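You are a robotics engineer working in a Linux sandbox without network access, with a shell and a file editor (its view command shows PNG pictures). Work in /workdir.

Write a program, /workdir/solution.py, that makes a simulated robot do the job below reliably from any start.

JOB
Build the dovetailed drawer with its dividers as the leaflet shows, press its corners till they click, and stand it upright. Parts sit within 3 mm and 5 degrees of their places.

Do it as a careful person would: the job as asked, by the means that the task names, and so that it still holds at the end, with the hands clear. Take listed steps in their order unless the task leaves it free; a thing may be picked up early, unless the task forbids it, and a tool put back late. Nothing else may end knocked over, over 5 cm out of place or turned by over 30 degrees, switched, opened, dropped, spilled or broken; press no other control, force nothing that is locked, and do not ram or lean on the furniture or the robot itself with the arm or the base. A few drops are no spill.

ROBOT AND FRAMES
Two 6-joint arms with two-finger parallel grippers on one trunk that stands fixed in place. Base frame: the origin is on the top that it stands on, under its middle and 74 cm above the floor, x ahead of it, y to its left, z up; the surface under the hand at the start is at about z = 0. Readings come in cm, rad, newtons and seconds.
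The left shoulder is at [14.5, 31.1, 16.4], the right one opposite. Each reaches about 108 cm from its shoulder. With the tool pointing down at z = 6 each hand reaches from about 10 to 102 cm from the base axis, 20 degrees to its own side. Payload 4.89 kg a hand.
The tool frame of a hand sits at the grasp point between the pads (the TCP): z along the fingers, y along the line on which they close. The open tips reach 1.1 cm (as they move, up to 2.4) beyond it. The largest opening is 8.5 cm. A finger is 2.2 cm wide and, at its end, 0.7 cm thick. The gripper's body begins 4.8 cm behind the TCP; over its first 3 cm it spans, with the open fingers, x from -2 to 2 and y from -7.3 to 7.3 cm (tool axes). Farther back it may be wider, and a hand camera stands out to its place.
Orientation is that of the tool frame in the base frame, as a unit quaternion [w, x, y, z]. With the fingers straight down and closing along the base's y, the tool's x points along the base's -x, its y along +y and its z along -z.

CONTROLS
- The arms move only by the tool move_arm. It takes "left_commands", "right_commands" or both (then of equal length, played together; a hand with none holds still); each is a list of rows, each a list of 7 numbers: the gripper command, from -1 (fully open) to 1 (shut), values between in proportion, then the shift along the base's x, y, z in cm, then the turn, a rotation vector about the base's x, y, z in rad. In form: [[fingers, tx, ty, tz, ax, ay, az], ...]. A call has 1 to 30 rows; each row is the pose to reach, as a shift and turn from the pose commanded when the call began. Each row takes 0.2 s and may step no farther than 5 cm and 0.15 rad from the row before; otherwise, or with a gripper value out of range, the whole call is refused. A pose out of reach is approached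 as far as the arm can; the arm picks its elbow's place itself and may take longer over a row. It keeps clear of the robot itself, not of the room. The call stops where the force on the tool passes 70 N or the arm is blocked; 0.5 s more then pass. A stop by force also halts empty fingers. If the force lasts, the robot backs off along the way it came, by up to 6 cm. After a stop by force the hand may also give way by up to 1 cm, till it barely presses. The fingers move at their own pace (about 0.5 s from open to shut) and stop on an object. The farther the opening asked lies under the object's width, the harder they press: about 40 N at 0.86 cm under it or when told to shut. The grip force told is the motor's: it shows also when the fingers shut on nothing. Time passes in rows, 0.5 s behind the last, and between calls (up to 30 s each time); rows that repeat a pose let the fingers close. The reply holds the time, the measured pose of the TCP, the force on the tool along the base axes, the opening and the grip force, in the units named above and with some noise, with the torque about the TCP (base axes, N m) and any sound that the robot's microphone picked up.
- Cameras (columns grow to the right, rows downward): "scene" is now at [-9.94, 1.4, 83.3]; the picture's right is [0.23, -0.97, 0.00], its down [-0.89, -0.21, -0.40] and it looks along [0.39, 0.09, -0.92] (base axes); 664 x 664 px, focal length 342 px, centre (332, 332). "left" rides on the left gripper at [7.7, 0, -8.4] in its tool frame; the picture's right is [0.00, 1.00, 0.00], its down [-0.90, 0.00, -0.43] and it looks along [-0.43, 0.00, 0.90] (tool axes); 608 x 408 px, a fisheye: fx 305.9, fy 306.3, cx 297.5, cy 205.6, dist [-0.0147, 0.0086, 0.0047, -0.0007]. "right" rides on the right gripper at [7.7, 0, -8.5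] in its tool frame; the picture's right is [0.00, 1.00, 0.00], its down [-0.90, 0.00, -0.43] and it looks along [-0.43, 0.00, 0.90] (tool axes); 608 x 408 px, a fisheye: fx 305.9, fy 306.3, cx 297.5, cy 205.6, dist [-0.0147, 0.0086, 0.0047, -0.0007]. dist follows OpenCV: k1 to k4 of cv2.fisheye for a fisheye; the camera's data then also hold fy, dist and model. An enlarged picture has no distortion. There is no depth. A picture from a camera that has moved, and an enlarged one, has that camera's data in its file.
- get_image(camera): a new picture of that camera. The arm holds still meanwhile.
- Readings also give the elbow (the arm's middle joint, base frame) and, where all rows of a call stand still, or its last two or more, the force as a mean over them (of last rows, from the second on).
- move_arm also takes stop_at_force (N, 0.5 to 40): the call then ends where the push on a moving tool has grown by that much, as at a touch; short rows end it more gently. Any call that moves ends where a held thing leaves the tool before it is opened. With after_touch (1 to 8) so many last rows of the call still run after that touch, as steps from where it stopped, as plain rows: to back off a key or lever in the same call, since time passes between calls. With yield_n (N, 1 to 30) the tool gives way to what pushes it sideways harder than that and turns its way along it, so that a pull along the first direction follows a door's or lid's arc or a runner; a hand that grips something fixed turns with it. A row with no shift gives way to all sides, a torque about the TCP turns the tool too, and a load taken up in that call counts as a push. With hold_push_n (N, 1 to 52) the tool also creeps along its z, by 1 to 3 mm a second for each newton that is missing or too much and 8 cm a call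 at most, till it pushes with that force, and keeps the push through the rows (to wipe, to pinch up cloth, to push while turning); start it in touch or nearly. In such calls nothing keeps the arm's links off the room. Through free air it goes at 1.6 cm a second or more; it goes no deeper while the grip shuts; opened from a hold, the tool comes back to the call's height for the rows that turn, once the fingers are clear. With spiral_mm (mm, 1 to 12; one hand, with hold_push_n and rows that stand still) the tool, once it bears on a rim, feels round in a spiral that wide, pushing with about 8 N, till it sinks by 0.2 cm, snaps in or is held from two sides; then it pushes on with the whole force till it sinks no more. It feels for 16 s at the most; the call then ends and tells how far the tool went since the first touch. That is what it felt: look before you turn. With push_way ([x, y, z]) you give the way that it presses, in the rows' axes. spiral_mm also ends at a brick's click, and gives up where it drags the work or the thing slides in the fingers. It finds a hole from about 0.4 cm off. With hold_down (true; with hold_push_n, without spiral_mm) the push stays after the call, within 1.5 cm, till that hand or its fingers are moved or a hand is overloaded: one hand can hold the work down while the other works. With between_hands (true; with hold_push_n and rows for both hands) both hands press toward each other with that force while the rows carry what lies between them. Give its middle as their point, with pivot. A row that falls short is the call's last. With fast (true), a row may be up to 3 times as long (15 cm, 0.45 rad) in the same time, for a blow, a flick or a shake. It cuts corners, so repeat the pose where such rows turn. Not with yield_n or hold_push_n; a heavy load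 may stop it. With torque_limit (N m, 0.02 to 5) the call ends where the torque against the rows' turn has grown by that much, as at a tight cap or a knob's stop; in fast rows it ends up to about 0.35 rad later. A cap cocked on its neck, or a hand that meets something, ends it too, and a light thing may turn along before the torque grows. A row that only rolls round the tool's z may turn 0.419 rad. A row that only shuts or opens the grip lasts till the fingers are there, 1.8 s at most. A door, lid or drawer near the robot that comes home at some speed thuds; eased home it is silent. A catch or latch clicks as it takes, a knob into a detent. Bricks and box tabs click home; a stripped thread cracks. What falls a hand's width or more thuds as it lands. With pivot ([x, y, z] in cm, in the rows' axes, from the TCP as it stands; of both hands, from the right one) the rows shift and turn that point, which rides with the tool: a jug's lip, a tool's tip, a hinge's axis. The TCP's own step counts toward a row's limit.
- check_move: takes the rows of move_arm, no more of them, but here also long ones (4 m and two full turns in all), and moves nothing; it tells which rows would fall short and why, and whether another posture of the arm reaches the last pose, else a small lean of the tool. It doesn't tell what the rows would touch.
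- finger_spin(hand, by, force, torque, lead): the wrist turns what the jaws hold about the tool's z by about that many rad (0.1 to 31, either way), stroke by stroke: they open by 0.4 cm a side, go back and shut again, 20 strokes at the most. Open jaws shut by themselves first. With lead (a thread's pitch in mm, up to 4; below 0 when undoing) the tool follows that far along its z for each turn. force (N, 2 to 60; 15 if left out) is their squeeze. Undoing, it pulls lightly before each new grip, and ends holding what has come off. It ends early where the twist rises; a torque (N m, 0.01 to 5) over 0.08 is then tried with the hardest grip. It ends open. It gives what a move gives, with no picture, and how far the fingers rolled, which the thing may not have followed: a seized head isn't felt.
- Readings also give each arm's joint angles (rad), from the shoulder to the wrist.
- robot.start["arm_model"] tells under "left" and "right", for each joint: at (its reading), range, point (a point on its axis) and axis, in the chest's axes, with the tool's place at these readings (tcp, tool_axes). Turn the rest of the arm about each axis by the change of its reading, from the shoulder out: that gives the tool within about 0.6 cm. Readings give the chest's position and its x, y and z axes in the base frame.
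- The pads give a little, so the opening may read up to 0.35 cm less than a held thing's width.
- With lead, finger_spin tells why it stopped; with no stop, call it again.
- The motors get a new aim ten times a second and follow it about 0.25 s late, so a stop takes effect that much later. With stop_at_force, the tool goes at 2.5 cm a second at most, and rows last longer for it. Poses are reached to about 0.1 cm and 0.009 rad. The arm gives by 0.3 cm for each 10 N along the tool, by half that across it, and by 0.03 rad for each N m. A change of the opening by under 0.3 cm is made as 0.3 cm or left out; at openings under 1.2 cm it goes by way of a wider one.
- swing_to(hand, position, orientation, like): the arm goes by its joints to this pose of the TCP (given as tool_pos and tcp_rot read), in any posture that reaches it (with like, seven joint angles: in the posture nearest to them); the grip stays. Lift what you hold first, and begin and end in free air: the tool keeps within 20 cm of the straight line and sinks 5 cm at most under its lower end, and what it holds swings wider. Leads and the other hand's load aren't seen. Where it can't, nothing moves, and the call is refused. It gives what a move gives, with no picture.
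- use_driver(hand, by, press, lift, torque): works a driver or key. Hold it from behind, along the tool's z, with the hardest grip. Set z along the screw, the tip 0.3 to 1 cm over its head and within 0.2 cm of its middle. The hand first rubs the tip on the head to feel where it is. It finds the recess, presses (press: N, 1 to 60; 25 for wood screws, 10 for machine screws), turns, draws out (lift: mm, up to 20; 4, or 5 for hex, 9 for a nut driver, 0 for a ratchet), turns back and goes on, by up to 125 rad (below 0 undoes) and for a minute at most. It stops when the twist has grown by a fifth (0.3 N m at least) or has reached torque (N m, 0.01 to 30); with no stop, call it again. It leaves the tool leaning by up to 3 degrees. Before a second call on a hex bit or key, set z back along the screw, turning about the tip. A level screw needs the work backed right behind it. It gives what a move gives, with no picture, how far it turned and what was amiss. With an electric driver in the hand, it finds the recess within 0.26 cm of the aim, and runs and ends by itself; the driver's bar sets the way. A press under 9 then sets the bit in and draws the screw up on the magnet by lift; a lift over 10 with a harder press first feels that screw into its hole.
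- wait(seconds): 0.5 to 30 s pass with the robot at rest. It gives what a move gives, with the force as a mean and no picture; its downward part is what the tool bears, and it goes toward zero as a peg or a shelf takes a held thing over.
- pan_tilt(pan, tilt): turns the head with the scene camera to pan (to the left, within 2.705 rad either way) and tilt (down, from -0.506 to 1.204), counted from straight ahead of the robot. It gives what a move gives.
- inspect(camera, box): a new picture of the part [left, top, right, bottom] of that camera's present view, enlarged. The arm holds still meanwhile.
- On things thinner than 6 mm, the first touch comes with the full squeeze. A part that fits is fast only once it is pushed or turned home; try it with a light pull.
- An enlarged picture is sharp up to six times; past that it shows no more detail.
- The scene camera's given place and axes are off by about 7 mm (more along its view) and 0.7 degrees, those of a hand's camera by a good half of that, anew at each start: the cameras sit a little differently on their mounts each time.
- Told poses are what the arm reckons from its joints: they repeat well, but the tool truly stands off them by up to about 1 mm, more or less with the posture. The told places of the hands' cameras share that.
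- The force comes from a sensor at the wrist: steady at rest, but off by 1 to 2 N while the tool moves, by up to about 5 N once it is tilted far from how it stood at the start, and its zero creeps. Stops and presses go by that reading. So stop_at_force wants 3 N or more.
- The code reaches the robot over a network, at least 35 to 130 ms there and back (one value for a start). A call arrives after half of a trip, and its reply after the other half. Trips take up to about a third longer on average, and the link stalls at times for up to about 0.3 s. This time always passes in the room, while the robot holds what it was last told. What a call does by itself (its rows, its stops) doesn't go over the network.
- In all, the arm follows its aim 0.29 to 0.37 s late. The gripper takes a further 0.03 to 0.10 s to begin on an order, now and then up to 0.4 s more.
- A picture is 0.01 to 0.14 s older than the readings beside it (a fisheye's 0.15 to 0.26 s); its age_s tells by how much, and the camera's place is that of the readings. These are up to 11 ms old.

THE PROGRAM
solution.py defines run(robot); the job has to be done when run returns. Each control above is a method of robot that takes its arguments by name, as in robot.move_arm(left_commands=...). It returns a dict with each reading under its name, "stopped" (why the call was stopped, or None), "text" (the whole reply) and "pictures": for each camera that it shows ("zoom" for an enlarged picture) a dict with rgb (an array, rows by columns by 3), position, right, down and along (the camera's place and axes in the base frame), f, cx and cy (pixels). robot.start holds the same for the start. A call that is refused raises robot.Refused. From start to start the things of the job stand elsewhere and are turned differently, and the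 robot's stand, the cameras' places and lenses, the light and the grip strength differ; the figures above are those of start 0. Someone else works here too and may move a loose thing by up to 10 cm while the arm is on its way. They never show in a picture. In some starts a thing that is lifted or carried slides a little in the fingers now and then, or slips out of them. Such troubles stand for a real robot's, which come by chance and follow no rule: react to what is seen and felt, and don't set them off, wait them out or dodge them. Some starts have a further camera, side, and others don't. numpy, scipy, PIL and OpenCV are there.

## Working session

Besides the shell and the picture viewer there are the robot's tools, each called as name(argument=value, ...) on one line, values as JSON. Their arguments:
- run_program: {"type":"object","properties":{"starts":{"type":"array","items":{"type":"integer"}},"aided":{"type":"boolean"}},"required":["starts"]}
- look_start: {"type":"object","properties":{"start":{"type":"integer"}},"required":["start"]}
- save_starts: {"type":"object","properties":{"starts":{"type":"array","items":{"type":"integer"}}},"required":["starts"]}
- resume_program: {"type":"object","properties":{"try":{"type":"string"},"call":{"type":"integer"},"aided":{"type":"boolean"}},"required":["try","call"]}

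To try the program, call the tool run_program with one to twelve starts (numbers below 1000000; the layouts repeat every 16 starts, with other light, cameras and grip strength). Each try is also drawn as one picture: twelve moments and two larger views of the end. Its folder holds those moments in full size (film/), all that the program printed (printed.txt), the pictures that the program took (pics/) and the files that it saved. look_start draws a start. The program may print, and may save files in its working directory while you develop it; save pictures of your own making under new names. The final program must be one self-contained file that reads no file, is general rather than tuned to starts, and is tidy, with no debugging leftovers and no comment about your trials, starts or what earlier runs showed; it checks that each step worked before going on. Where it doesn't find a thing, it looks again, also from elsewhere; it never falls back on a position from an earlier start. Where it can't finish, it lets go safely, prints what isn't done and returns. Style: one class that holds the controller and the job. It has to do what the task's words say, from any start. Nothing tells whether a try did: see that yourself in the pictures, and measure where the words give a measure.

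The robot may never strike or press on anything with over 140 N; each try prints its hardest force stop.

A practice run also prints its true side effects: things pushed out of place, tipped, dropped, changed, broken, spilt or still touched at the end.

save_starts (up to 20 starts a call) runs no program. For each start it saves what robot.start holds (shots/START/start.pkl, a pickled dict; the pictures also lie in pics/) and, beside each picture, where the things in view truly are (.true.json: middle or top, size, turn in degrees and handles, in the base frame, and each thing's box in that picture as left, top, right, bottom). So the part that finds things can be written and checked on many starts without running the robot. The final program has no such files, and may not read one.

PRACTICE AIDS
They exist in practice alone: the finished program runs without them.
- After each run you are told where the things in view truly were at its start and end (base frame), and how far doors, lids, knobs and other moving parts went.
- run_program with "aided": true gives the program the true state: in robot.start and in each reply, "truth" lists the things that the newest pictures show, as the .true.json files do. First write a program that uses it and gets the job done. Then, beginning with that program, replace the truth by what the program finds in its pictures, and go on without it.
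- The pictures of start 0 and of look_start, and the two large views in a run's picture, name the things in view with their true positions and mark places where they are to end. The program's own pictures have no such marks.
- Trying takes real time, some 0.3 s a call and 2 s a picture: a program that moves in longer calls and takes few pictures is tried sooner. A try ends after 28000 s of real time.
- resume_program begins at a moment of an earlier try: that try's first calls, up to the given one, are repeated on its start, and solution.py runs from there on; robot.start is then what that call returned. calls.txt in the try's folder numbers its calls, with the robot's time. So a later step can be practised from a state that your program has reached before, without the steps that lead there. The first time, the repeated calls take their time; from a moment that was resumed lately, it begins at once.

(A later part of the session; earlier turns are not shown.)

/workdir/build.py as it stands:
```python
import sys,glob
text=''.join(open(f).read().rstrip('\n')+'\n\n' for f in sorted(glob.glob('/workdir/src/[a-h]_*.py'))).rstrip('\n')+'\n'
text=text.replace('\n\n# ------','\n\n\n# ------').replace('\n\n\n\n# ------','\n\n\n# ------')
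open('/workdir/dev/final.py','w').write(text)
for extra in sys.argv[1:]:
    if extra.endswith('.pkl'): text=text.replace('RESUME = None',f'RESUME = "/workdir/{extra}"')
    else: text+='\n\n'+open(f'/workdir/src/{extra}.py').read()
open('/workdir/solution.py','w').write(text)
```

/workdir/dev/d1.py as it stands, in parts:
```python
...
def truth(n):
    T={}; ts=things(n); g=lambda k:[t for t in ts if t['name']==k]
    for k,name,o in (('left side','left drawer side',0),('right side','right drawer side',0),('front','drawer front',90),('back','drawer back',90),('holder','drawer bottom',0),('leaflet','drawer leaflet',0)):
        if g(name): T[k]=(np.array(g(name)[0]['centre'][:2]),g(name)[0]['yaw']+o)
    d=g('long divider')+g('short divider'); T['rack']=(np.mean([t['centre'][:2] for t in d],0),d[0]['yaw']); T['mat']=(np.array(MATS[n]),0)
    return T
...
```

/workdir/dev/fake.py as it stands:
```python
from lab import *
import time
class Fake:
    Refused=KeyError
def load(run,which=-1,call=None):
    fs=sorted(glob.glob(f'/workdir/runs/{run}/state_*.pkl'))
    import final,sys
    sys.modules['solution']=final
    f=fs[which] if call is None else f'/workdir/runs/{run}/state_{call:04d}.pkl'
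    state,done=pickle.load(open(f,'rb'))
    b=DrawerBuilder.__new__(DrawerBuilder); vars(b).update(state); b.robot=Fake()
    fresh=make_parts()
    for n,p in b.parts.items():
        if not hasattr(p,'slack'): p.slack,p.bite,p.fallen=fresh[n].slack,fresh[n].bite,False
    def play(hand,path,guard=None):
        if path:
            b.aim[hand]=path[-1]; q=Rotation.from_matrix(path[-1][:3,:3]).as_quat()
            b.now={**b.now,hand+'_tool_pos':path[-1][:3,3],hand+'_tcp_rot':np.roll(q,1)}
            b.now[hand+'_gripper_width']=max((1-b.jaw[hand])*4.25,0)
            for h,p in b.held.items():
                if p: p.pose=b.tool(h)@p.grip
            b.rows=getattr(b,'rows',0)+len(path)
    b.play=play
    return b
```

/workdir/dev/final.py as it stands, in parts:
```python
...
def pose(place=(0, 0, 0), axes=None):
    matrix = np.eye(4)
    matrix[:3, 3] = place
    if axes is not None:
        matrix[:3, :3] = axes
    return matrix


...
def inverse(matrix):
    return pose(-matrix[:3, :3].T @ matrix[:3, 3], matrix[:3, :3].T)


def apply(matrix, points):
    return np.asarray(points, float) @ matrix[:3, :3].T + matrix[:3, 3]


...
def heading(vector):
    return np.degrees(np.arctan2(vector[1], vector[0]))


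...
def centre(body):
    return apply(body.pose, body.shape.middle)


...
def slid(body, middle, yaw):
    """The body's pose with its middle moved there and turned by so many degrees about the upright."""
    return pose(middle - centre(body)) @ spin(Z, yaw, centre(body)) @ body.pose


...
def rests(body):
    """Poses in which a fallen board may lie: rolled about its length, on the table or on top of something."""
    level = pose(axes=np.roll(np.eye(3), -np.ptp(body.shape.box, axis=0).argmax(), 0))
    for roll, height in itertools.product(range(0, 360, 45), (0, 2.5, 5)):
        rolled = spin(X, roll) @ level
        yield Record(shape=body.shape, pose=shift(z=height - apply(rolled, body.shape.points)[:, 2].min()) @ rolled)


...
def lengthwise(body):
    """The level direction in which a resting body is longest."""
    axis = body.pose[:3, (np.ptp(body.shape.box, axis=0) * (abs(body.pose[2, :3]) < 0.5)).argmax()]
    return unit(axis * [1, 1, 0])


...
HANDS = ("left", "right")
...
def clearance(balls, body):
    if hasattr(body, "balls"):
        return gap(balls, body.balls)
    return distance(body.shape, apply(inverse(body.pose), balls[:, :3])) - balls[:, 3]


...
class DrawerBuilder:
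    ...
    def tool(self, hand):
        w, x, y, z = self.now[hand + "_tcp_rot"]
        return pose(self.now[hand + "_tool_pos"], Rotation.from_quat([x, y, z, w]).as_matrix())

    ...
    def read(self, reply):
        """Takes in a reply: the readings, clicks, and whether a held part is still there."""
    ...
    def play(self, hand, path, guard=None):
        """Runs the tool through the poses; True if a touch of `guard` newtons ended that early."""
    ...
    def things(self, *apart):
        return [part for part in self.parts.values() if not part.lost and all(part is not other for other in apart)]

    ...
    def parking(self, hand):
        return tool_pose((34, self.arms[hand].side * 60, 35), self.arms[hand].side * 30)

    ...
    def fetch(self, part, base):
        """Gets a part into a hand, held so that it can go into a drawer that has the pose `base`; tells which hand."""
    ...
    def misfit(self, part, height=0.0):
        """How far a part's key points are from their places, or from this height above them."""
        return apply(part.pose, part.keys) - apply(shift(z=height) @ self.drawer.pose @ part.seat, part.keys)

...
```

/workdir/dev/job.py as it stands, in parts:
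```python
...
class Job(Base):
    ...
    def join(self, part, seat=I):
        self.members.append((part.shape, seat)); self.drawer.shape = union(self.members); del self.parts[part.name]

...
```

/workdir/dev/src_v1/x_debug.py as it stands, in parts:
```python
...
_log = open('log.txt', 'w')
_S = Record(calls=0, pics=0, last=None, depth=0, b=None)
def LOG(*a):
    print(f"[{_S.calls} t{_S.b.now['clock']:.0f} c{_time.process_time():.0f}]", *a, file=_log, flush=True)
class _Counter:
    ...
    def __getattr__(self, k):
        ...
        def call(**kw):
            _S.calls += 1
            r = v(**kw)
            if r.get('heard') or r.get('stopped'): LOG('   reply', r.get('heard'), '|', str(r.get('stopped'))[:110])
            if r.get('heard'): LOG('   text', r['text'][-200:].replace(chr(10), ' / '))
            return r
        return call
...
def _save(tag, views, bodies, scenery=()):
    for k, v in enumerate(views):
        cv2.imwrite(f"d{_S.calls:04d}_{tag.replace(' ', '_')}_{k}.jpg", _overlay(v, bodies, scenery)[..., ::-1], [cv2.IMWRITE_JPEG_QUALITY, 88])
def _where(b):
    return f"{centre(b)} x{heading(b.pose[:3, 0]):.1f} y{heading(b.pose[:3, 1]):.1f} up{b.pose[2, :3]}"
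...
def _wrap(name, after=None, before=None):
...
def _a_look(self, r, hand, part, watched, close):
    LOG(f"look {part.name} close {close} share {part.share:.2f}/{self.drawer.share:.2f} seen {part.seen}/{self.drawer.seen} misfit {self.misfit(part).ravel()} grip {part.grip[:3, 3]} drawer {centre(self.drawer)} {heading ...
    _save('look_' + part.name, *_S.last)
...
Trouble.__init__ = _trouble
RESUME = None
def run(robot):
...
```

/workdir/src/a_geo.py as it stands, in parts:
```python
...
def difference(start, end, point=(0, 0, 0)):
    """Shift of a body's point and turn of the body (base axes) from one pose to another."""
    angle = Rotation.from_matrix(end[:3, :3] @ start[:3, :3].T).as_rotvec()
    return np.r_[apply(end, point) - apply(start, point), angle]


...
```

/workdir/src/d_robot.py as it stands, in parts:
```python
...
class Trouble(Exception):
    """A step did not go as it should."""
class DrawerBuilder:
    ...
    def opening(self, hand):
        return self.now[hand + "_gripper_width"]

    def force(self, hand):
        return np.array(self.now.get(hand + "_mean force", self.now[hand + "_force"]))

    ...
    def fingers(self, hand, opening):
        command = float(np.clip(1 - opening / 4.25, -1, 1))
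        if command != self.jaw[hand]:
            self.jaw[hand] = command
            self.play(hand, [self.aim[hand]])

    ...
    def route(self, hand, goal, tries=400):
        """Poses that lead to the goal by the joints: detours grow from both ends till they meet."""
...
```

```bash
cd /workdir && cat > dev/t2.py <<'E'
from fake import *
import final,re,sys
rng=np.random.default_rng(int(sys.argv[1]))
for run in ['040_start0']+[f'041_start{n}' for n in (17,19,20,22,25,26)]:
    steps=[(int(m[1]),m[2]) for m in re.finditer(r'\[(\d+) .*STEP fit_in ([a-z ]+?)(?: rss|\n)',open(f'/workdir/runs/{run}/log.txt').read())]
    for call,name in steps:
        if name in('bottom','second long divider','first short divider'): continue
        b=load(run,call=call); part=b.parts[name]
        for h in HANDS: b.play(h,[b.parking(h)])
        b.spot=b.gauge=b.glances=lambda *a,**k:None
        log=[]
        def clasp(hand,part,hold):
            b.jaw[hand]=1-hold.width/4.25; b.play(hand,[part.pose@hold.tool]); part.grip,part.width=inverse(hold.tool),hold.width; b.held[hand]=part
            t=part.pose@hold.tool; log.append(f"{hand[0]}:w{hold.width:.1f} o{hold.offset} lean{np.degrees(np.arccos(-hold.tool[:3,2]@hold.up)):.0f} tz{t[2,2]:.2f} at{t[:3,3].round()}")
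        b.clasp=clasp
        part.origin=part.pose; o=centre(part); d=centre(b.drawer)
        rs=[r for r in rests(part) if r.pose[2,3]<1e9][::3]
        for _ in range(200):
            r=rs[rng.choice([0,4] if 'divider' not in name and name!='front' else ([2,6] if 'divider' in name else [0]))]
            if 'divider' not in name:
                flats=[q for q in rs if np.ptp(apply(q.pose,q.shape.points)[:,2])<1.5]
                r=flats[rng.integers(2)]
            u=rng.random()
            P=slid(r,np.r_[(o*u+d*(1-u))[:2]+rng.normal(0,3,2),centre(r)[2]],heading(lengthwise(part))+rng.normal(0,25)+180*rng.integers(2))
            pts=np.c_[apply(P,part.shape.points),np.zeros(len(part.shape.points))]
            if min(clearance(pts,x).min() for x in b.things(part))>0.3: break
        part.pose=P; part.stand=None
        t=time.time(); b.rows=0
        try: res=b.fetch(part,b.drawer.pose)
        except Trouble as e: res=str(e)
        print(run[4:],name[:12],apply(P,part.shape.middle).round(),'->',res,' ; '.join(log),f'{time.time()-t:.1f}s')
E
cd dev && python3 t2.py 0 2>&1 | cut -c1-230
```

```text
start0 back [34. 45.  0.] -> left l:w5.6 o0 lean45 tz-0.71 at[34. 45.  2.] 0.1s
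start0 front [27. 29.  1.] -> right l:w5.6 o7 lean30 tz-0.87 at[34. 31.  2.] ; r:w5.6 o7 lean0 tz-1.00 at[50. 13. 18.] ; l:w5.6 o7 lean15 tz-0.94 at[42.  4. 24.] ; r:w5.6 o1.5 lean45 tz-0.22 at[ 32. -21.  25.] 1.8s
start0 right side [28. 48.  0.] -> right l:w5.6 o7 lean45 tz-0.71 at[34. 44.  2.] ; r:w5.6 o0 lean0 tz-0.44 at[29.  6. 22.] 1.0s
start0 first long d [17. -7.  0.] -> left r:w3.8 o5 lean0 tz-1.00 at[12. -7.  2.] ; l:w0.6 o3 lean15 tz-0.78 at[38.  3. 19.] 0.9s
start0 second short [32.  8.  0.] -> there is no room to take the second short divider  0.3s
start17 back [31. 30.  0.] -> left l:w5.6 o0 lean45 tz-0.71 at[31. 30.  2.] 0.1s
start17 front [25. 21.  1.] -> right l:w5.6 o7 lean45 tz-0.71 at[33. 21.  2.] ; r:w5.6 o1.5 lean45 tz0.01 at[ 39. -18.  23.] 2.1s
start17 right side [34. 29.  0.] -> left l:w5.6 o0 lean0 tz-1.00 at[34. 29.  2.] 0.1s
start17 first long d [ 18. -20.   0.] -> there is no room to take the first long divider  0.3s
start17 second short [ 27. -16.   0.] -> left r:w3.8 o7 lean0 tz-1.00 at[ 21. -18.   2.] ; l:w0.6 o0 lean15 tz-0.66 at[39.  9. 17.] 1.0s
start19 back [27. 37.  1.] -> left l:w5.6 o0 lean45 tz-0.71 at[28. 38.  2.] 0.1s
start19 front [27. 20.  1.] -> left l:w5.6 o0 lean45 tz-0.71 at[27. 20.  2.] 0.1s
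start19 right side [42. 37.  0.] -> right l:w5.6 o7 lean30 tz-0.87 at[49. 36.  2.] ; r:w5.6 o0 lean30 tz-0.63 at[43. -5. 19.] 1.4s
start19 first long d [ 24. -18.   0.] -> left r:w3.8 o7 lean15 tz-0.97 at[ 18. -18.   3.] ; l:w0.6 o1.5 lean15 tz-0.74 at[33.  6. 18.] 0.7s
start19 second short [31. -4.  0.] -> there is no room to take the second short divider  0.2s
start20 back [28. 40.  1.] -> right l:w5.6 o7 lean45 tz-0.71 at[36. 41.  2.] ; r:w5.6 o1.5 lean45 tz-0.63 at[34.  2. 17.] 0.6s
start20 front [31. 30.  1.] -> left l:w5.6 o7 lean15 tz-0.97 at[24. 28.  2.] ; r:w1.4 o7 lean30 tz-0.83 at[35. -4. 25.] ; l:w5.6 o0 lean45 tz-0.45 at[ 32. -13.  20.] 1.8s
start20 right side [25. 33.  0.] -> right l:w5.6 o7 lean45 tz-0.71 at[31. 37.  2.] ; r:w5.6 o0 lean15 tz-0.57 at[35.  5. 20.] 1.3s
start20 first long d [26.  2.  0.] -> right l:w3.8 o7 lean30 tz-0.87 at[19.  1.  3.] ; r:w0.6 o1.5 lean0 tz-0.69 at[35.  1. 16.] 0.9s
start20 second short [32.  6.  0.] -> there is no room to take the second short divider  0.4s
start22 back [25. 31.  0.] -> left l:w5.6 o0 lean45 tz-0.71 at[26. 31.  2.] 0.1s
start22 front [37. 21.  1.] -> right l:w5.6 o7 lean30 tz-0.87 at[44. 20.  2.] ; r:w5.6 o1.5 lean45 tz-0.66 at[ 36. -20.  23.] 0.8s
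start22 right side [43. 43.  0.] -> left l:w5.6 o0 lean0 tz-1.00 at[43. 43.  2.] 0.1s
start22 first long d [ 22. -16.   0.] -> there is no room to take the first long divider  0.3s
start22 second short [27. -8.  0.] -> there is no room to take the second short divider  0.3s
start25 back [30. 42.  0.] -> left l:w5.6 o0 lean45 tz-0.71 at[31. 42.  2.] 0.1s
start25 front [39. 35.  1.] -> right l:w5.6 o7 lean30 tz-0.87 at[45. 32.  2.] ; r:w5.6 o5 lean45 tz-0.82 at[ 34. -11.  19.] 0.8s
start25 right side [35. 31.  0.] -> right l:w5.6 o7 lean30 tz-0.87 at[42. 34.  2.] ; r:w5.6 o0 lean15 tz-0.23 at[ 44. -16.  22.] 1.3s
start25 first long d [17. -9.  0.] -> left r:w3.8 o7 lean15 tz-0.97 at[11. -9.  3.] ; l:w0.6 o1.5 lean15 tz-0.75 at[ 37. -17.  17.] 0.8s
start25 second short [28. -7.  0.] -> left r:w3.8 o7 lean30 tz-0.87 at[ 33. -13.   3.] ; l:w0.6 o5 lean15 tz-0.82 at[29. 19. 15.] 1.2s
start26 back [27. 52.  0.] -> left l:w5.6 o0 lean45 tz-0.71 at[28. 52.  2.] 0.1s
start26 front [28. 39.  1.] -> left l:w5.6 o5 lean0 tz-1.00 at[33. 37.  2.] ; r:w1.4 o7 lean0 tz-0.89 at[ 39. -13.  20.] ; l:w5.6 o1.5 lean45 tz-0.56 at[32.  3. 17.] 1.3s
start26 right side [26. 67.  0.] -> left l:w5.6 o0 lean0 tz-1.00 at[26. 67.  2.] 0.1s
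start26 first long d [38. 15.  0.] -> there is no room to take the first long divider  0.3s
start26 second short [38. 15.  0.] -> there is no room to take the second short divider  0.3s
```

```bash
cd /workdir && python3 - <<'E'
p='src/x_debug.py';s=open(p).read()
s=s.replace("""            if r.get('heard'): LOG('   text', r['text'][-200:].replace(chr(10), ' / '))
""","""            if r.get('truth'): _S.truth = r['truth']
            if k == 'inspect' and _S.calls < 9: LOG('inspect keys', list(r))
""")
s=s.replace("last=None,","last=None, truth=[],")
s=s.replace("""str(r.get('stopped'))[:110])""","""str(r.get('stopped'))[11:75])""")
s=s.replace("RESUME = None","""def _a_pick_out(self, r, part, views):
    t = _S.truth['things'] if isinstance(_S.truth, dict) else _S.truth
    true = [(x['name'], x['centre'], x['yaw'], x['tilt']) for x in t if part.name.split()[-1] in x['name'] and part.name.split()[-2:][0] in x['name']]
    LOG(f"pick_out {part.name} views {len(views)} {_where(part)} merit {part.merit:.2f} ok {r} TRUE {true}")
    _save('out_' + part.name, views, [part], self.things(part))
    with open(f'out_{_S.calls:04d}.pkl', 'wb') as f:
        for v in views: v.maps = {}
        _pickle.dump(({k: v for k, v in vars(self).items() if k != 'robot'}, part.name, [Record(**{**vars(v), 'image': np.float16(v.image), 'mask': np.uint8(v.mask)}) for v in views], true), f)
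def _a_clasp(self, r, hand, part, hold):
    t = self.tool(hand)
    LOG(f"clasp {hand} {part.name} hold w{hold.width:.1f} o{hold.offset} lean {np.degrees(np.arccos(-hold.tool[:3, 2] @ hold.up)):.0f} at {t[:3, 3]} along {t[:3, 2]} opening {self.opening(hand):.2f} force {self.force(hand)}")
def _b_gauge(self, hand, part, *a):
    _S.pose = part.pose
def _a_gauge(self, r, hand, part, views, far, beside=()):
    d = difference(_S.pose, part.pose, part.shape.middle)
    if not beside or far > 2: LOG(f"gauge {part.name} share {part.share:.2f} seen {part.seen} slid {np.linalg.norm(d[:3]):.2f} cm {np.degrees(np.linalg.norm(d[3:])):.1f} deg")
    if not beside: _save('gauge_' + part.name, views, [part])
_wrap('pick_out', _a_pick_out); _wrap('clasp', _a_clasp); _wrap('gauge', _a_gauge, _b_gauge)
RESUME = None""")
s=s.replace("""    LOG(f"look {part.name} close {close} share {part.share:.2f}/{self.drawer.share:.2f} seen {part.seen}/{self.drawer.seen} misfit {self.misfit(part).ravel()} grip {part.grip[:3, 3]} drawer {centre(self.drawer)} {heading(self.drawer.pose[:3, 0]):.2f}")""",
"""    LOG(f"look {part.name} close {close} share {part.share:.2f}/{self.drawer.share:.2f} misfit {self.misfit(part).ravel()}")""")
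open(p,'w').write(s)
E
cat > src/x_drops.py <<'E'
import os as _os
_N = int(_os.getcwd().split('start')[-1]) if 'start' in _os.getcwd() else 0
_rng = np.random.default_rng(_N)
_dropped = set()
def DROP(name):
    return ('divider' in name) if _N % 5 else name in ('back', 'front', 'right side')
_travel = DrawerBuilder.travel
def travel(self, hand, goal):
    part = self.held[hand]
    if part and part.name not in _dropped and DROP(part.name):
        _dropped.add(part.name)
        path = self.route(hand, goal)
        k = int(_rng.integers(1, min(len(path), 32)))
        self.play(hand, path[:k])
        LOG('DROP', part.name, 'row', k, 'of', len(path), centre(part))
        self.jaw[hand] = float(np.clip(1 - (part.width + 1) / 4.25, -1, 1))
        self.play(hand, path[k:k + 2])
        self.fingers(hand, 0)
    _travel(self, hand, goal)
DrawerBuilder.travel = travel
_retrieve = DrawerBuilder.retrieve
def retrieve(self, part, place):
    part.looks = getattr(part, 'looks', 0) + 1
    if part.looks > 3: raise Trouble('enough looks')
    return _retrieve(self, part, place)
DrawerBuilder.retrieve = retrieve
_persist = DrawerBuilder.persist
def persist(self, step, *a):
    ok = _persist(self, step, *a)
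    if not ok and a and 'divider' in a[0]:
        LOG('GAVE UP', a)
        _persist(self, self.let_go)
        return True
    return ok
DrawerBuilder.persist = persist
E
python3 build.py x_debug x_drops
```

```text
(no output)
```

run_program(starts=[34,37,39,43,44,46,47,40,45,50,55], aided=true)

```text
start 34: the program ran to its end; ended at 1238 s after 422 calls; force stops 0; side effects: none; picture: runs/042_start34/film.png
truly, at the start (base frame, cm): left drawer side middle [19.2, 12.4, 0.7], turned 145.0 degrees; drawer bottom middle [53.7, -24.0, 9.9], turned 65.0 degrees; long divider middle [23.3, -14.7, 2.9], turned -27.0 degrees; short divider middle [19.9, -21.5, 2.9], turned -27.0 degrees; long divider middle [21.6, -18.1, 2.9], turned -27.0 degrees; short divider middle [18.2, -24.9, 2.9], turned -27.0 degrees; drawer front middle [29.1, 30.6, 1.5], turned -84.0 degrees; drawer back middle [32.0, 43.9, 0.5], turned -86.0 degrees; right drawer side middle [28.7, 60.7, 0.5], turned 156.0 degrees; drawer leaflet middle [66.2, 19.6, 13.3], turned -87.0 degrees; bottom holder middle [53.5, -23.9, 1.7], turned -25.0 degrees; carpenter pencil middle [70.0, 52.0, 0.4], turned 75.0 degrees; board holder middle [20.7, -19.8, 1.4], turned -117.0 degrees
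truly, at the end (base frame, cm): left drawer side middle [31.9, 15.9, 3.0], turned 10.0 degrees; drawer bottom middle [33.7, 7.1, 1.4], turned 10.0 degrees; long divider middle [25.4, -10.0, 0.4], turned -29.0 degrees; short divider middle [30.7, 6.5, 3.5], turned -80.0 degrees; long divider middle [24.0, -14.2, 3.1], turned -23.0 degrees; short divider middle [36.6, 7.2, 5.6], turned -76.0 degrees; drawer front middle [23.1, 5.2, 3.0], turned 10.0 degrees; drawer back middle [43.3, 8.8, 3.0], turned 10.0 degrees; right drawer side middle [35.1, -1.8, 3.0], turned 10.0 degrees
647 s: the first long divider slipped out of the fingers
663 s: there is no room to take the first long divider
700 s: there is no room to take the first long divider
737 s: there is no room to take the first long divider
737 s: enough looks
737 s: enough looks
784 s: the second long divider slipped out of the fingers
801 s: there is no room to take the second long divider
831 s: there is no room to take the second long divider
871 s: there is no room to take the second long divider
871 s: enough looks
871 s: enough looks
918 s: the first short divider slipped out of the fingers
1092 s: the second short divider slipped out of the fingers
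1150 s: there is no room to take the second short divider
1195 s: there is no room to take the second short divider
1195 s: enough looks
1195 s: enough looks
1195 s: enough looks
The drawer is built and stands upright.

start 37: the program ran to its end; ended at 688 s after 267 calls; force stops 0; side effects: none; picture: runs/042_start37/film.png
truly, at the start (base frame, cm): left drawer side middle [31.5, -8.2, 0.7], turned -158.0 degrees; drawer bottom middle [44.4, -38.5, 9.9], turned 91.0 degrees; long divider middle [28.4, -28.9, 2.9], turned -30.0 degrees; short divider middle [24.6, -35.5, 2.9], turned -30.0 degrees; long divider middle [26.5, -32.2, 2.9], turned -30.0 degrees; short divider middle [22.6, -38.8, 2.9], turned -30.0 degrees; drawer front middle [32.8, 16.7, 1.5], turned -84.0 degrees; drawer back middle [36.1, 24.7, 0.5], turned -94.0 degrees; right drawer side middle [23.1, 38.1, 0.5], turned 13.0 degrees; drawer leaflet middle [64.4, -15.1, 13.3], turned -88.0 degrees; bottom holder middle [44.2, -38.5, 1.7], turned 1.0 degrees; carpenter pencil middle [65.0, 37.0, 0.4], turned 75.0 degrees
truly, at the end (base frame, cm): left drawer side middle [26.6, -1.2, 3.0], turned -32.0 degrees; drawer bottom middle [21.9, -8.8, 1.4], turned 148.0 degrees; long divider middle [28.4, -28.9, 2.9], turned -30.0 degrees; short divider middle [24.6, -35.5, 2.9], turned -30.0 degrees; long divider middle [26.5, -32.2, 2.9], turned -30.0 degrees; short divider middle [22.6, -38.8, 2.9], turned -30.0 degrees; drawer front middle [12.8, -3.1, 3.0], turned -32.0 degrees; drawer back middle [30.2, -14.1, 3.0], turned -32.0 degrees; right drawer side middle [16.9, -16.4, 3.0], turned -32.0 degrees; bottom holder middle [44.2, -38.5, 1.7], turned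 1.0 degrees; board holder middle [25.5, -33.8, 1.4], turned -120.0 degrees
solution.py:328: RuntimeWarning: divide by zero encountered in divide
  x, y = (x / depth).clip(0, size[0] - 1), (y / depth).clip(0, size[1] - 1) + rows
394 s: the drawer is not where it was
539 s: the right side has slid in the fingers
670 s: the left arm did not get through (out of reach)
674 s: the left arm did not get through (out of reach)
675 s: the left arm did not get through (out of reach)
676 s: the left arm did not get through (out of reach)
677 s: the left arm did not get through (out of reach)
678 s: the left arm did not get through (out of reach)
Not done: stand the drawer upright; fit the first long divider; fit the second long divider; fit the first short divider; fit the second short divider; check the drawer

start 39: the program ran to its end; ended at 1825 s after 679 calls; force stops 0; side effects: none; picture: runs/042_start39/film.png
truly, at the start (base frame, cm): left drawer side middle [31.7, 3.2, 0.7], turned -4.0 degrees; drawer bottom middle [36.7, -37.7, 9.9], turned 61.0 degrees; long divider middle [18.6, -18.4, 2.9], turned 4.0 degrees; short divider middle [19.2, -26.0, 2.9], turned 4.0 degrees; long divider middle [18.9, -22.2, 2.9], turned 4.0 degrees; short divider middle [19.5, -29.8, 2.9], turned 4.0 degrees; drawer front middle [26.0, 19.3, 1.5], turned -85.0 degrees; drawer back middle [35.2, 33.8, 0.5], turned -77.0 degrees; right drawer side middle [36.3, 51.5, 0.5], turned -165.0 degrees; drawer leaflet middle [66.1, -8.3, 13.3], turned -96.0 degrees; carpenter pencil middle [70.0, 42.0, 0.4], turned 75.0 degrees; bottom holder middle [36.5, -37.6, 1.7], turned -29.0 degrees
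truly, at the end (base frame, cm): left drawer side middle [34.3, 5.3, 3.0], turned 0.0 degrees; drawer bottom middle [34.6, -3.7, 1.4], turned -180.0 degrees; long divider middle [37.6, -1.4, 4.4], turned 1.0 degrees; short divider middle [33.8, -18.2, 3.8], turned -97.0 degrees; long divider middle [34.6, -6.6, 3.9], turned 0.0 degrees; short divider middle [35.6, -28.1, 0.3], turned -125.0 degrees; drawer front middle [23.8, -3.7, 3.0], turned 0.0 degrees; drawer back middle [44.4, -3.7, 3.0], turned 0.0 degrees; right drawer side middle [34.4, -12.7, 3.0], turned 0.0 degrees; bottom holder middle [36.5, -37.8, 1.7], turned -32.0 degrees
579 s: the first long divider slipped out of the fingers
667 s: enough looks
667 s: enough looks
667 s: enough looks
667 s: enough looks
667 s: enough looks
718 s: the second long divider slipped out of the fingers
875 s: the second long divider is not where it should be in the fingers
965 s: the first short divider slipped out of the fingers
1111 s: the first short divider does not go in
1185 s: the first short divider does not go in
1218 s: the first short divider has slid in the fingers
1300 s: the first short divider does not go in
1332 s: the first short divider has slid in the fingers
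1387 s: the second short divider slipped out of the fingers
1521 s: the second short divider does not go in
1582 s: the second short divider does not go in
1651 s: the second short divider does not go in
1718 s: the second short divider does not go in
1777 s: the second short divider does not go in
The drawer is built and stands upright.

start 43: the program ran to its end; ended at 539 s after 228 calls; force stops 0; side effects: none; picture: runs/042_start43/film.png
truly, at the start (base frame, cm): left drawer side middle [39.6, 14.1, 0.7], turned -70.0 degrees; drawer bottom middle [43.7, -19.8, 9.9], turned 90.0 degrees; long divider middle [19.0, -13.3, 2.9], turned 33.0 degrees; short divider middle [23.1, -19.7, 2.9], turned 33.0 degrees; long divider middle [21.0, -16.5, 2.9], turned 33.0 degrees; short divider middle [25.2, -22.8, 2.9], turned 33.0 degrees; drawer front middle [34.0, 30.8, 1.5], turned -87.0 degrees; drawer back middle [25.6, 41.1, 0.5], turned -105.0 degrees; right drawer side middle [27.5, 59.1, 0.5], turned -87.0 degrees; drawer leaflet middle [66.6, 8.5, 13.3], turned -87.0 degrees; carpenter pencil middle [70.0, 52.0, 0.4], turned 75.0 degrees; bottom holder middle [43.5, -19.8, 1.7], turned 0.0 degrees; board holder middle [22.1, -18.1, 1.4], turned -57.0 degrees
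truly, at the end (base frame, cm): left drawer side middle [26.0, 12.9, 0.7], turned 59.0 degrees; drawer bottom middle [27.5, 12.2, 9.7], turned 59.0 degrees; long divider middle [19.0, -13.3, 2.9], turned 33.0 degrees; short divider middle [23.1, -19.7, 2.9], turned 33.0 degrees; long divider middle [21.0, -16.5, 2.9], turned 33.0 degrees; short divider middle [25.2, -22.8, 2.9], turned 33.0 degrees; drawer front middle [20.6, 3.7, 9.7], turned 59.0 degrees; drawer back middle [31.1, 21.5, 9.7], turned 60.0 degrees; right drawer side middle [26.1, 12.8, 18.7], turned 59.0 degrees
539 s: there is no free way for the right arm
539 s: there is no free way for the right arm
539 s: there is no free way for the right arm
539 s: there is no free way for the right arm
539 s: there is no free way for the right arm
539 s: there is no free way for the right arm
Not done: stand the drawer upright; fit the first long divider; fit the second long divider; fit the first short divider; fit the second short divider; check the drawer

start 44: the program crashed; ended at 482 s after 166 calls; force stops 0; side effects: none; picture: runs/042_start44/film.png
truly, at the start (base frame, cm): left drawer side middle [46.2, -16.3, 0.7], turned -142.0 degrees; drawer bottom middle [50.9, -41.3, 9.9], turned 75.0 degrees; long divider middle [22.2, -30.2, 2.9], turned 17.0 degrees; short divider middle [24.4, -37.4, 2.9], turned 17.0 degrees; long divider middle [23.3, -33.8, 2.9], turned 17.0 degrees; short divider middle [25.5, -41.1, 2.9], turned 17.0 degrees; drawer front middle [30.7, 11.5, 1.5], turned -93.0 degrees; drawer back middle [26.6, 25.0, 0.5], turned -98.0 degrees; right drawer side middle [26.3, 36.8, 0.5], turned -16.0 degrees; drawer leaflet middle [70.1, -7.5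, 13.3], turned -90.0 degrees; bottom holder middle [50.6, -41.3, 1.7], turned -15.0 degrees; carpenter pencil middle [70.0, 32.0, 0.4], turned 75.0 degrees
truly, at the end (base frame, cm): left drawer side middle [34.1, 0.1, 0.7], turned 0.0 degrees; drawer bottom middle [50.9, -41.3, 9.9], turned 75.0 degrees; long divider middle [22.2, -30.2, 2.9], turned 17.0 degrees; short divider middle [24.4, -37.4, 2.9], turned 17.0 degrees; long divider middle [23.3, -33.8, 2.9], turned 17.0 degrees; short divider middle [25.5, -41.1, 2.9], turned 17.0 degrees; drawer front middle [23.5, 0.1, 9.7], turned 0.0 degrees; drawer back middle [44.1, 0.0, 9.7], turned 0.0 degrees; right drawer side middle [26.3, 36.8, 0.5], turned -16.0 degrees; board holder middle [23.8, -35.6, 1.4], turned -73.0 degrees; bottom holder middle [50.6, -41.3, 1.7], turned -15.0 degrees; drawer leaflet middle [70.1, -7.5, 13.3], turned -90.0 degrees
178 s: the left side is not where it was
302 s: the front slipped out of the fingers
369 s: the front slipped out of the fingers
478 s: the left arm did not get through (out of reach)
Traceback (most recent call last):
  File "solution.py", line 1784, in run
    b.build()
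    ~~~~~~~^^
  File "solution.py", line 1646, in build
    while steps and self.persist(*steps[0][1:]):
                    ~~~~~~~~~~~~^^^^^^^^^^^^^^^
  File "solution.py", line 1816, in persist
    ok = _persist(self, step, *a)
  File "solution.py", line 1700, in new
    r = old(self, *a, **k)
  File "solution.py", line 1632, in persist
    step(*arguments)
    ~~~~^^^^^^^^^^^^
  File "solution.py", line 1503, in fit_in
    part, drawer, clicks = self.parts[name], self.drawer, self.clicks
                           ~~~~~~~~~~^^^^^^
KeyError: 'front'

start 46: the program ran to its end; ended at 1578 s after 579 calls; force stops 1, the hardest at 74 N; side effects: none; picture: runs/042_start46/film.png
truly, at the start (base frame, cm): left drawer side middle [34.8, 12.9, 0.7], turned 162.0 degrees; drawer bottom middle [48.8, -13.2, 9.9], turned 74.0 degrees; long divider middle [20.7, 2.1, 2.9], turned -1.0 degrees; short divider middle [20.5, -5.5, 2.9], turned -1.0 degrees; long divider middle [20.6, -1.7, 2.9], turned -1.0 degrees; short divider middle [20.5, -9.3, 2.9], turned -1.0 degrees; drawer front middle [24.1, 41.5, 1.5], turned -88.0 degrees; drawer back middle [30.8, 50.7, 0.5], turned -92.0 degrees; right drawer side middle [24.8, 65.9, 0.5], turned 128.0 degrees; drawer leaflet middle [68.0, 25.4, 13.3], turned -92.0 degrees; bottom holder middle [48.6, -13.2, 1.7], turned -16.0 degrees; board holder middle [20.6, -3.6, 1.4], turned -91.0 degrees
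truly, at the end (base frame, cm): left drawer side middle [37.0, 15.9, 3.0], turned 163.0 degrees; drawer bottom middle [39.4, 24.5, 1.4], turned 163.0 degrees; long divider middle [38.6, 21.8, 3.5], turned -17.0 degrees; short divider middle [34.6, 3.1, 0.5], turned -109.0 degrees; long divider middle [40.3, 27.3, 3.5], turned -17.0 degrees; short divider middle [36.4, 25.5, 3.5], turned -107.0 degrees; drawer front middle [49.7, 21.5, 3.0], turned 163.0 degrees; drawer back middle [30.0, 27.4, 3.0], turned 163.0 degrees; right drawer side middle [42.1, 33.2, 3.0], turned 163.0 degrees
242 s: the front has slid in the fingers
482 s: the left arm did not get through (stopped in row 3 (left hand): the force on the tool passed its limit at 74 N (the readings are from after the stop); the commanded pose is now the measured one)
591 s: the first long divider slipped out of the fingers
735 s: the second long divider slipped out of the fingers
828 s: enough looks
828 s: enough looks
828 s: enough looks
828 s: enough looks
828 s: enough looks
877 s: the first short divider slipped out of the fingers
980 s: the left arm did not get through (out of reach)
992 s: the left arm did not get through (out of reach)
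1002 s: the left arm did not get through (out of reach)
1012 s: the left arm did not get through (out of reach)
1022 s: the left arm did not get through (out of reach)
1075 s: the second short divider slipped out of the fingers
1260 s: the second short divider does not go in
1323 s: the second short divider does not go in
1396 s: the second short divider does not go in
1460 s: the second short divider does not go in
1543 s: the second short divider does not go in
The drawer is built and stands upright.

start 47: the program ran to its end; ended at 1313 s after 447 calls; force stops 0; side effects: none; picture: runs/042_start47/film.png
truly, at the start (base frame, cm): left drawer side middle [34.9, -4.2, 0.7], turned -20.0 degrees; drawer bottom middle [48.2, -26.6, 9.9], turned 71.0 degrees; long divider middle [28.9, -25.0, 2.9], turned 10.0 degrees; short divider middle [30.2, -32.5, 2.9], turned 10.0 degrees; long divider middle [29.5, -28.8, 2.9], turned 10.0 degrees; short divider middle [30.8, -36.3, 2.9], turned 10.0 degrees; drawer front middle [34.4, 21.0, 1.5], turned -99.0 degrees; drawer back middle [30.0, 30.5, 0.5], turned -90.0 degrees; right drawer side middle [34.1, 45.7, 0.5], turned -65.0 degrees; drawer leaflet middle [69.5, -7.9, 13.3], turned -89.0 degrees; bottom holder middle [48.0, -26.5, 1.7], turned -19.0 degrees; carpenter pencil middle [70.0, 42.0, 0.4], turned 75.0 degrees; board holder middle [29.8, -30.7, 1.4], turned -80.0 degrees
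truly, at the end (base frame, cm): left drawer side middle [30.4, 2.6, 3.0], turned 3.0 degrees; drawer bottom middle [31.1, -6.3, 1.4], turned 3.0 degrees; long divider middle [29.5, -19.8, 0.3], turned 6.0 degrees; short divider middle [33.5, -19.8, 0.9], turned 11.0 degrees; long divider middle [31.3, -9.3, 3.5], turned 3.0 degrees; short divider middle [36.5, -11.7, 7.3], turned 86.0 degrees; drawer front middle [20.3, -7.0, 3.0], turned 3.0 degrees; drawer back middle [40.9, -5.8, 3.0], turned 3.0 degrees; right drawer side middle [31.4, -15.4, 3.0], turned 3.0 degrees
404 s: the bottom does not go in
432 s: the drawer is not where it was
728 s: the first long divider slipped out of the fingers
813 s: enough looks
813 s: enough looks
813 s: enough looks
813 s: enough looks
813 s: enough looks
866 s: the second long divider slipped out of the fingers
1048 s: the first short divider slipped out of the fingers
1064 s: there is no room to take the first short divider
1099 s: there is no room to take the first short divider
1131 s: there is no room to take the first short divider
1131 s: enough looks
1131 s: enough looks
1177 s: the second short divider slipped out of the fingers
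1270 s: enough looks
1270 s: enough looks
1270 s: enough looks
1270 s: enough looks
1270 s: enough looks
The drawer is built and stands upright.

start 40: the program ran to its end; ended at 362 s after 97 calls; force stops 0; side effects: none; picture: runs/042_start40/film.png
truly, at the start (base frame, cm): left drawer side middle [33.0, -17.6, 0.7], turned -48.0 degrees; drawer bottom middle [43.7, -47.2, 9.9], turned 92.0 degrees; long divider middle [24.2, -32.0, 2.9], turned -4.0 degrees; short divider middle [23.7, -39.6, 2.9], turned -4.0 degrees; long divider middle [24.0, -35.8, 2.9], turned -4.0 degrees; short divider middle [24.8, -43.5, 2.9], turned -4.0 degrees; drawer front middle [16.4, 10.4, 1.5], turned -88.0 degrees; drawer back middle [23.0, 19.9, 0.5], turned -93.0 degrees; right drawer side middle [25.9, 30.3, 0.5], turned 174.0 degrees; drawer leaflet middle [62.8, -11.0, 13.3], turned -97.0 degrees; bottom holder middle [43.5, -47.2, 1.7], turned 2.0 degrees; carpenter pencil middle [65.0, 32.0, 0.4], turned 75.0 degrees; board holder middle [23.9, -37.7, 1.4], turned -94.0 degrees
truly, at the end (base frame, cm): left drawer side middle [29.0, -2.0, 0.7], turned -20.0 degrees; drawer bottom middle [43.7, -47.2, 9.9], turned 92.0 degrees; long divider middle [24.2, -32.0, 2.9], turned -4.0 degrees; short divider middle [23.7, -39.6, 2.9], turned -4.0 degrees; long divider middle [24.0, -35.8, 2.9], turned -4.0 degrees; short divider middle [24.8, -43.5, 2.9], turned -4.0 degrees; drawer front middle [16.4, 10.4, 1.5], turned -88.0 degrees; drawer back middle [57.8, -2.7, 8.5], turned -18.0 degrees; right drawer side middle [25.9, 30.3, 0.5], turned 174.0 degrees; bottom holder middle [43.5, -47.2, 1.7], turned 2.0 degrees; board holder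 middle [23.9, -37.7, 1.4], turned -94.0 degrees
200 s: the back slipped out of the fingers
331 s: enough looks
331 s: enough looks
331 s: enough looks
331 s: enough looks
331 s: enough looks
Not done: fit the back; fit the front; fit the bottom; fit the right side; press the corners; stand the drawer upright; fit the first long divider; fit the second long divider; fit the first short divider; fit the second short divider; check the drawer; make the corners click

start 45: the program ran to its end; ended at 630 s after 212 calls; force stops 0; side effects: none; picture: runs/042_start45/film.png
truly, at the start (base frame, cm): left drawer side middle [27.2, -8.1, 0.7], turned -54.0 degrees; drawer bottom middle [58.8, -26.8, 9.9], turned 110.0 degrees; long divider middle [25.0, -24.7, 2.9], turned 22.0 degrees; short divider middle [27.9, -31.8, 2.9], turned 22.0 degrees; long divider middle [26.5, -28.3, 2.9], turned 22.0 degrees; short divider middle [29.4, -35.3, 2.9], turned 22.0 degrees; drawer front middle [22.5, 19.6, 1.5], turned -84.0 degrees; drawer back middle [23.7, 29.5, 0.5], turned -96.0 degrees; right drawer side middle [37.8, 43.2, 0.5], turned -153.0 degrees; drawer leaflet middle [64.3, 10.7, 13.3], turned -84.0 degrees; bottom holder middle [58.6, -26.9, 1.7], turned 20.0 degrees; board holder middle [27.2, -30.0, 1.4], turned -68.0 degrees; carpenter pencil middle [70.0, 42.0, 0.4], turned 75.0 degrees
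truly, at the end (base frame, cm): left drawer side middle [32.1, 9.0, 0.7], turned 0.0 degrees; drawer bottom middle [58.8, -26.8, 9.9], turned 110.0 degrees; long divider middle [25.0, -24.7, 2.9], turned 22.0 degrees; short divider middle [27.9, -31.8, 2.9], turned 22.0 degrees; long divider middle [26.5, -28.3, 2.9], turned 22.0 degrees; short divider middle [29.4, -35.3, 2.9], turned 22.0 degrees; drawer front middle [39.0, 22.3, 9.5], turned -180.0 degrees; drawer back middle [42.1, 8.9, 9.7], turned 0.0 degrees; right drawer side middle [37.8, 43.2, 0.5], turned -153.0 degrees
142 s: the left side is not where it was
221 s: the back slipped out of the fingers
367 s: the front slipped out of the fingers
489 s: the front is not where it should be in the fingers
512 s: the front is not where it should be in the fingers
534 s: the front is not where it should be in the fingers
577 s: the front does not go in
597 s: the front is not where it should be in the fingers
Not done: fit the front; fit the bottom; fit the right side; press the corners; stand the drawer upright; fit the first long divider; fit the second long divider; fit the first short divider; fit the second short divider; check the drawer; make the corners click

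start 50: the program ran to its end; ended at 759 s after 250 calls; force stops 0; side effects: none; picture: runs/042_start50/film.png
truly, at the start (base frame, cm): left drawer side middle [19.2, 12.4, 0.7], turned 145.0 degrees; drawer bottom middle [53.7, -24.0, 9.9], turned 65.0 degrees; long divider middle [23.3, -14.7, 2.9], turned -27.0 degrees; short divider middle [19.9, -21.5, 2.9], turned -27.0 degrees; long divider middle [21.6, -18.1, 2.9], turned -27.0 degrees; short divider middle [18.2, -24.9, 2.9], turned -27.0 degrees; drawer front middle [29.1, 30.6, 1.5], turned -84.0 degrees; drawer back middle [32.0, 43.9, 0.5], turned -86.0 degrees; right drawer side middle [28.7, 60.7, 0.5], turned 156.0 degrees; drawer leaflet middle [66.2, 19.6, 13.3], turned -87.0 degrees; bottom holder middle [53.5, -23.9, 1.7], turned -25.0 degrees; carpenter pencil middle [70.0, 52.0, 0.4], turned 75.0 degrees; board holder middle [20.7, -19.8, 1.4], turned -117.0 degrees
truly, at the end (base frame, cm): left drawer side middle [30.0, 16.8, 0.7], turned 10.0 degrees; drawer bottom middle [30.5, 15.3, 9.7], turned 10.0 degrees; long divider middle [23.3, -14.7, 2.9], turned -27.0 degrees; short divider middle [19.9, -21.5, 2.9], turned -27.0 degrees; long divider middle [21.6, -18.1, 2.9], turned -27.0 degrees; short divider middle [18.2, -24.9, 2.9], turned -27.0 degrees; drawer front middle [19.6, 15.0, 9.7], turned 10.0 degrees; drawer back middle [39.9, 18.5, 9.7], turned 10.0 degrees; right drawer side middle [34.8, 8.9, 9.0], turned 86.0 degrees
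139 s: the left side is not where it was
204 s: the back slipped out of the fingers
351 s: the front slipped out of the fingers
605 s: the right side slipped out of the fingers
667 s: the right side slipped out of the fingers
721 s: enough looks
721 s: enough looks
721 s: enough looks
721 s: enough looks
Not done: fit the right side; press the corners; stand the drawer upright; fit the first long divider; fit the second long divider; fit the first short divider; fit the second short divider; check the drawer; make the corners click

start 55: the program ran to its end; ended at 751 s after 280 calls; force stops 0; side effects: none; picture: runs/042_start55/film.png
truly, at the start (base frame, cm): left drawer side middle [31.7, 3.2, 0.7], turned -4.0 degrees; drawer bottom middle [36.7, -37.7, 9.9], turned 61.0 degrees; long divider middle [18.6, -18.4, 2.9], turned 4.0 degrees; short divider middle [19.2, -26.0, 2.9], turned 4.0 degrees; long divider middle [18.9, -22.2, 2.9], turned 4.0 degrees; short divider middle [19.5, -29.8, 2.9], turned 4.0 degrees; drawer front middle [26.0, 19.3, 1.5], turned -85.0 degrees; drawer back middle [35.2, 33.8, 0.5], turned -77.0 degrees; right drawer side middle [36.3, 51.5, 0.5], turned -165.0 degrees; drawer leaflet middle [66.1, -8.3, 13.3], turned -96.0 degrees; carpenter pencil middle [70.0, 42.0, 0.4], turned 75.0 degrees
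truly, at the end (base frame, cm): left drawer side middle [32.1, 7.8, 0.7], turned -10.0 degrees; drawer bottom middle [36.7, -37.7, 9.9], turned 61.0 degrees; long divider middle [18.6, -18.4, 2.9], turned 4.0 degrees; short divider middle [19.2, -26.0, 2.9], turned 4.0 degrees; long divider middle [18.9, -22.2, 2.9], turned 4.0 degrees; short divider middle [19.5, -29.8, 2.9], turned 4.0 degrees; drawer front middle [30.4, 10.2, 2.7], turned 75.0 degrees; drawer back middle [42.0, 6.2, 9.7], turned -10.0 degrees; right drawer side middle [36.3, 51.5, 0.5], turned -165.0 degrees; bottom holder middle [36.5, -37.6, 1.7], turned -29.0 degrees
203 s: the back slipped out of the fingers
344 s: the front slipped out of the fingers
531 s: the front does not go in
582 s: the front does not go in
630 s: the front does not go in
681 s: the front does not go in
726 s: the front does not go in
Not done: fit the front; fit the bottom; fit the right side; press the corners; stand the drawer upright; fit the first long divider; fit the second long divider; fit the first short divider; fit the second short divider; check the drawer; make the corners click
```

```bash
cd /workdir; cat > dev/lg.sh <<'E'
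#!/bin/bash
# lg.sh RUN FROM TO
awk -v a=$2 -v b=$3 '{n=substr($1,2)+0; if(n>=a&&n<=b) print}' /workdir/runs/$1/log.txt | grep -v "vantage\|changed by as much" | sed 's/ c[0-9]*\]/]/; s/  */ /g; s/ < persist.*//; s/\[ /[/g' | cut -c1-${4:-190}
E
chmod +x dev/lg.sh; grep -h "inspect keys" runs/042_start37/log.txt | head -1; grep -h "rss" runs/042*/log.txt | awk '{print $NF}' | sort -n | tail -1; grep -n "TROUBLE" runs/042_start37/log.txt | cut -c1-60 | head -4; dev/lg.sh 042_start37 45 56;  dev/lg.sh 042_start37 135 160; dev/lg.sh 042_start37 235 262
```

```text
[6 t13 c1] inspect keys ['stopped', 'text', '2.09 times; it has an f, cx and cy of its own', 'truth', 'pictures']
305
62:[142 t394 c49] TROUBLE the drawer is not where it was < l
84:[195 t539 c66] TROUBLE the right side has slid in the fin
117:[258 t670 c74] TROUBLE the left arm did not get through 
118:[261 t674 c74] TROUBLE the left arm did not get through 
[47 t147] calibrate left share 0.84 mount [-0.16 -0.42 0.08 -0.4 -0.57 0.14] side [31.56 -8.29 0.7 ] x-158.6 y-68.6 up[0. 0. 1.]
[47 t147] STEP lay_side rss 270
[47 t147] site [28. 4. 0.7] x-10.0 y80.0 up[0. 0. 1.] 
[52 t168] spot right left side [31.53 -8.16 0.7 ] x-158.5 y-68.5 up[0. 0. 1.] share 0.99 seen 247
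[54 t171] spot right left side [31.55 -8.16 0.68] x-158.5 y-68.5 up[0. -0. 1.] share 0.84 seen 232
[56 t176] clasp right left side hold w5.6 o0 lean 0 at [31.55 -8.17 2.27] along [-0. -0. -1.] opening 5.62 force [0.25 -0.04 1.2 ]
[136 t376] clasp right bottom hold w0.4 o0 lean 0 at [44.57 -38.4 18.14] along [-0.02 -0.01 -1. ] opening 0.40 force [0.13 0.2 1.47]
[137 t379] fetched bottom by right width 0.40 along [-0.02 -0.01 -1. ] place [28.02 2.25 17.92] along [0. -0. -1.]
[142 t394] TROUBLE the drawer is not where it was < look < fit_in
[142 t394] look bottom close False share 0.77/0.07 misfit [0.06 -0.04 22.9 0.05 -0.08 23. ]
[148 t411] locate drawer views 1 [34.09 1.34 9.67] x-33.5 y56.5 up[-0. -0. 1.] merit 0.82 ok True
[149 t424] fetched bottom by right width 0.40 along [0. 0. -1.] place [33.33 -0.09 17.95] along [0. -0. -1.]
[155 t443] gauge bottom share 0.67 seen 222 slid 0.05 cm 1.0 deg
[155 t443] look bottom close False share 0.67/0.69 misfit [0.12 -0.09 23.07 0.03 -0.21 22.75]
[237 t623] pressed (55, 3, 0.4) force [0.5 -0.2 1.1] clicks 3 z 21.62 
[241 t629] dbg Traceback (most recent call last):
[243 t634] STEP stand_upright rss 270
[246 t642] spot left drawer [34.18 1.41 9.73] x-32.5 y57.5 up[0. -0. 1.] share 0.57 seen 462
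[258 t670] TROUBLE the left arm did not get through (out of reach) < play < move < stand_upright
[261 t674] TROUBLE the left arm did not get through (out of reach) < play < move < release < recover
[262 t675] TROUBLE the left arm did not get through (out of reach) < play < move < recover
```

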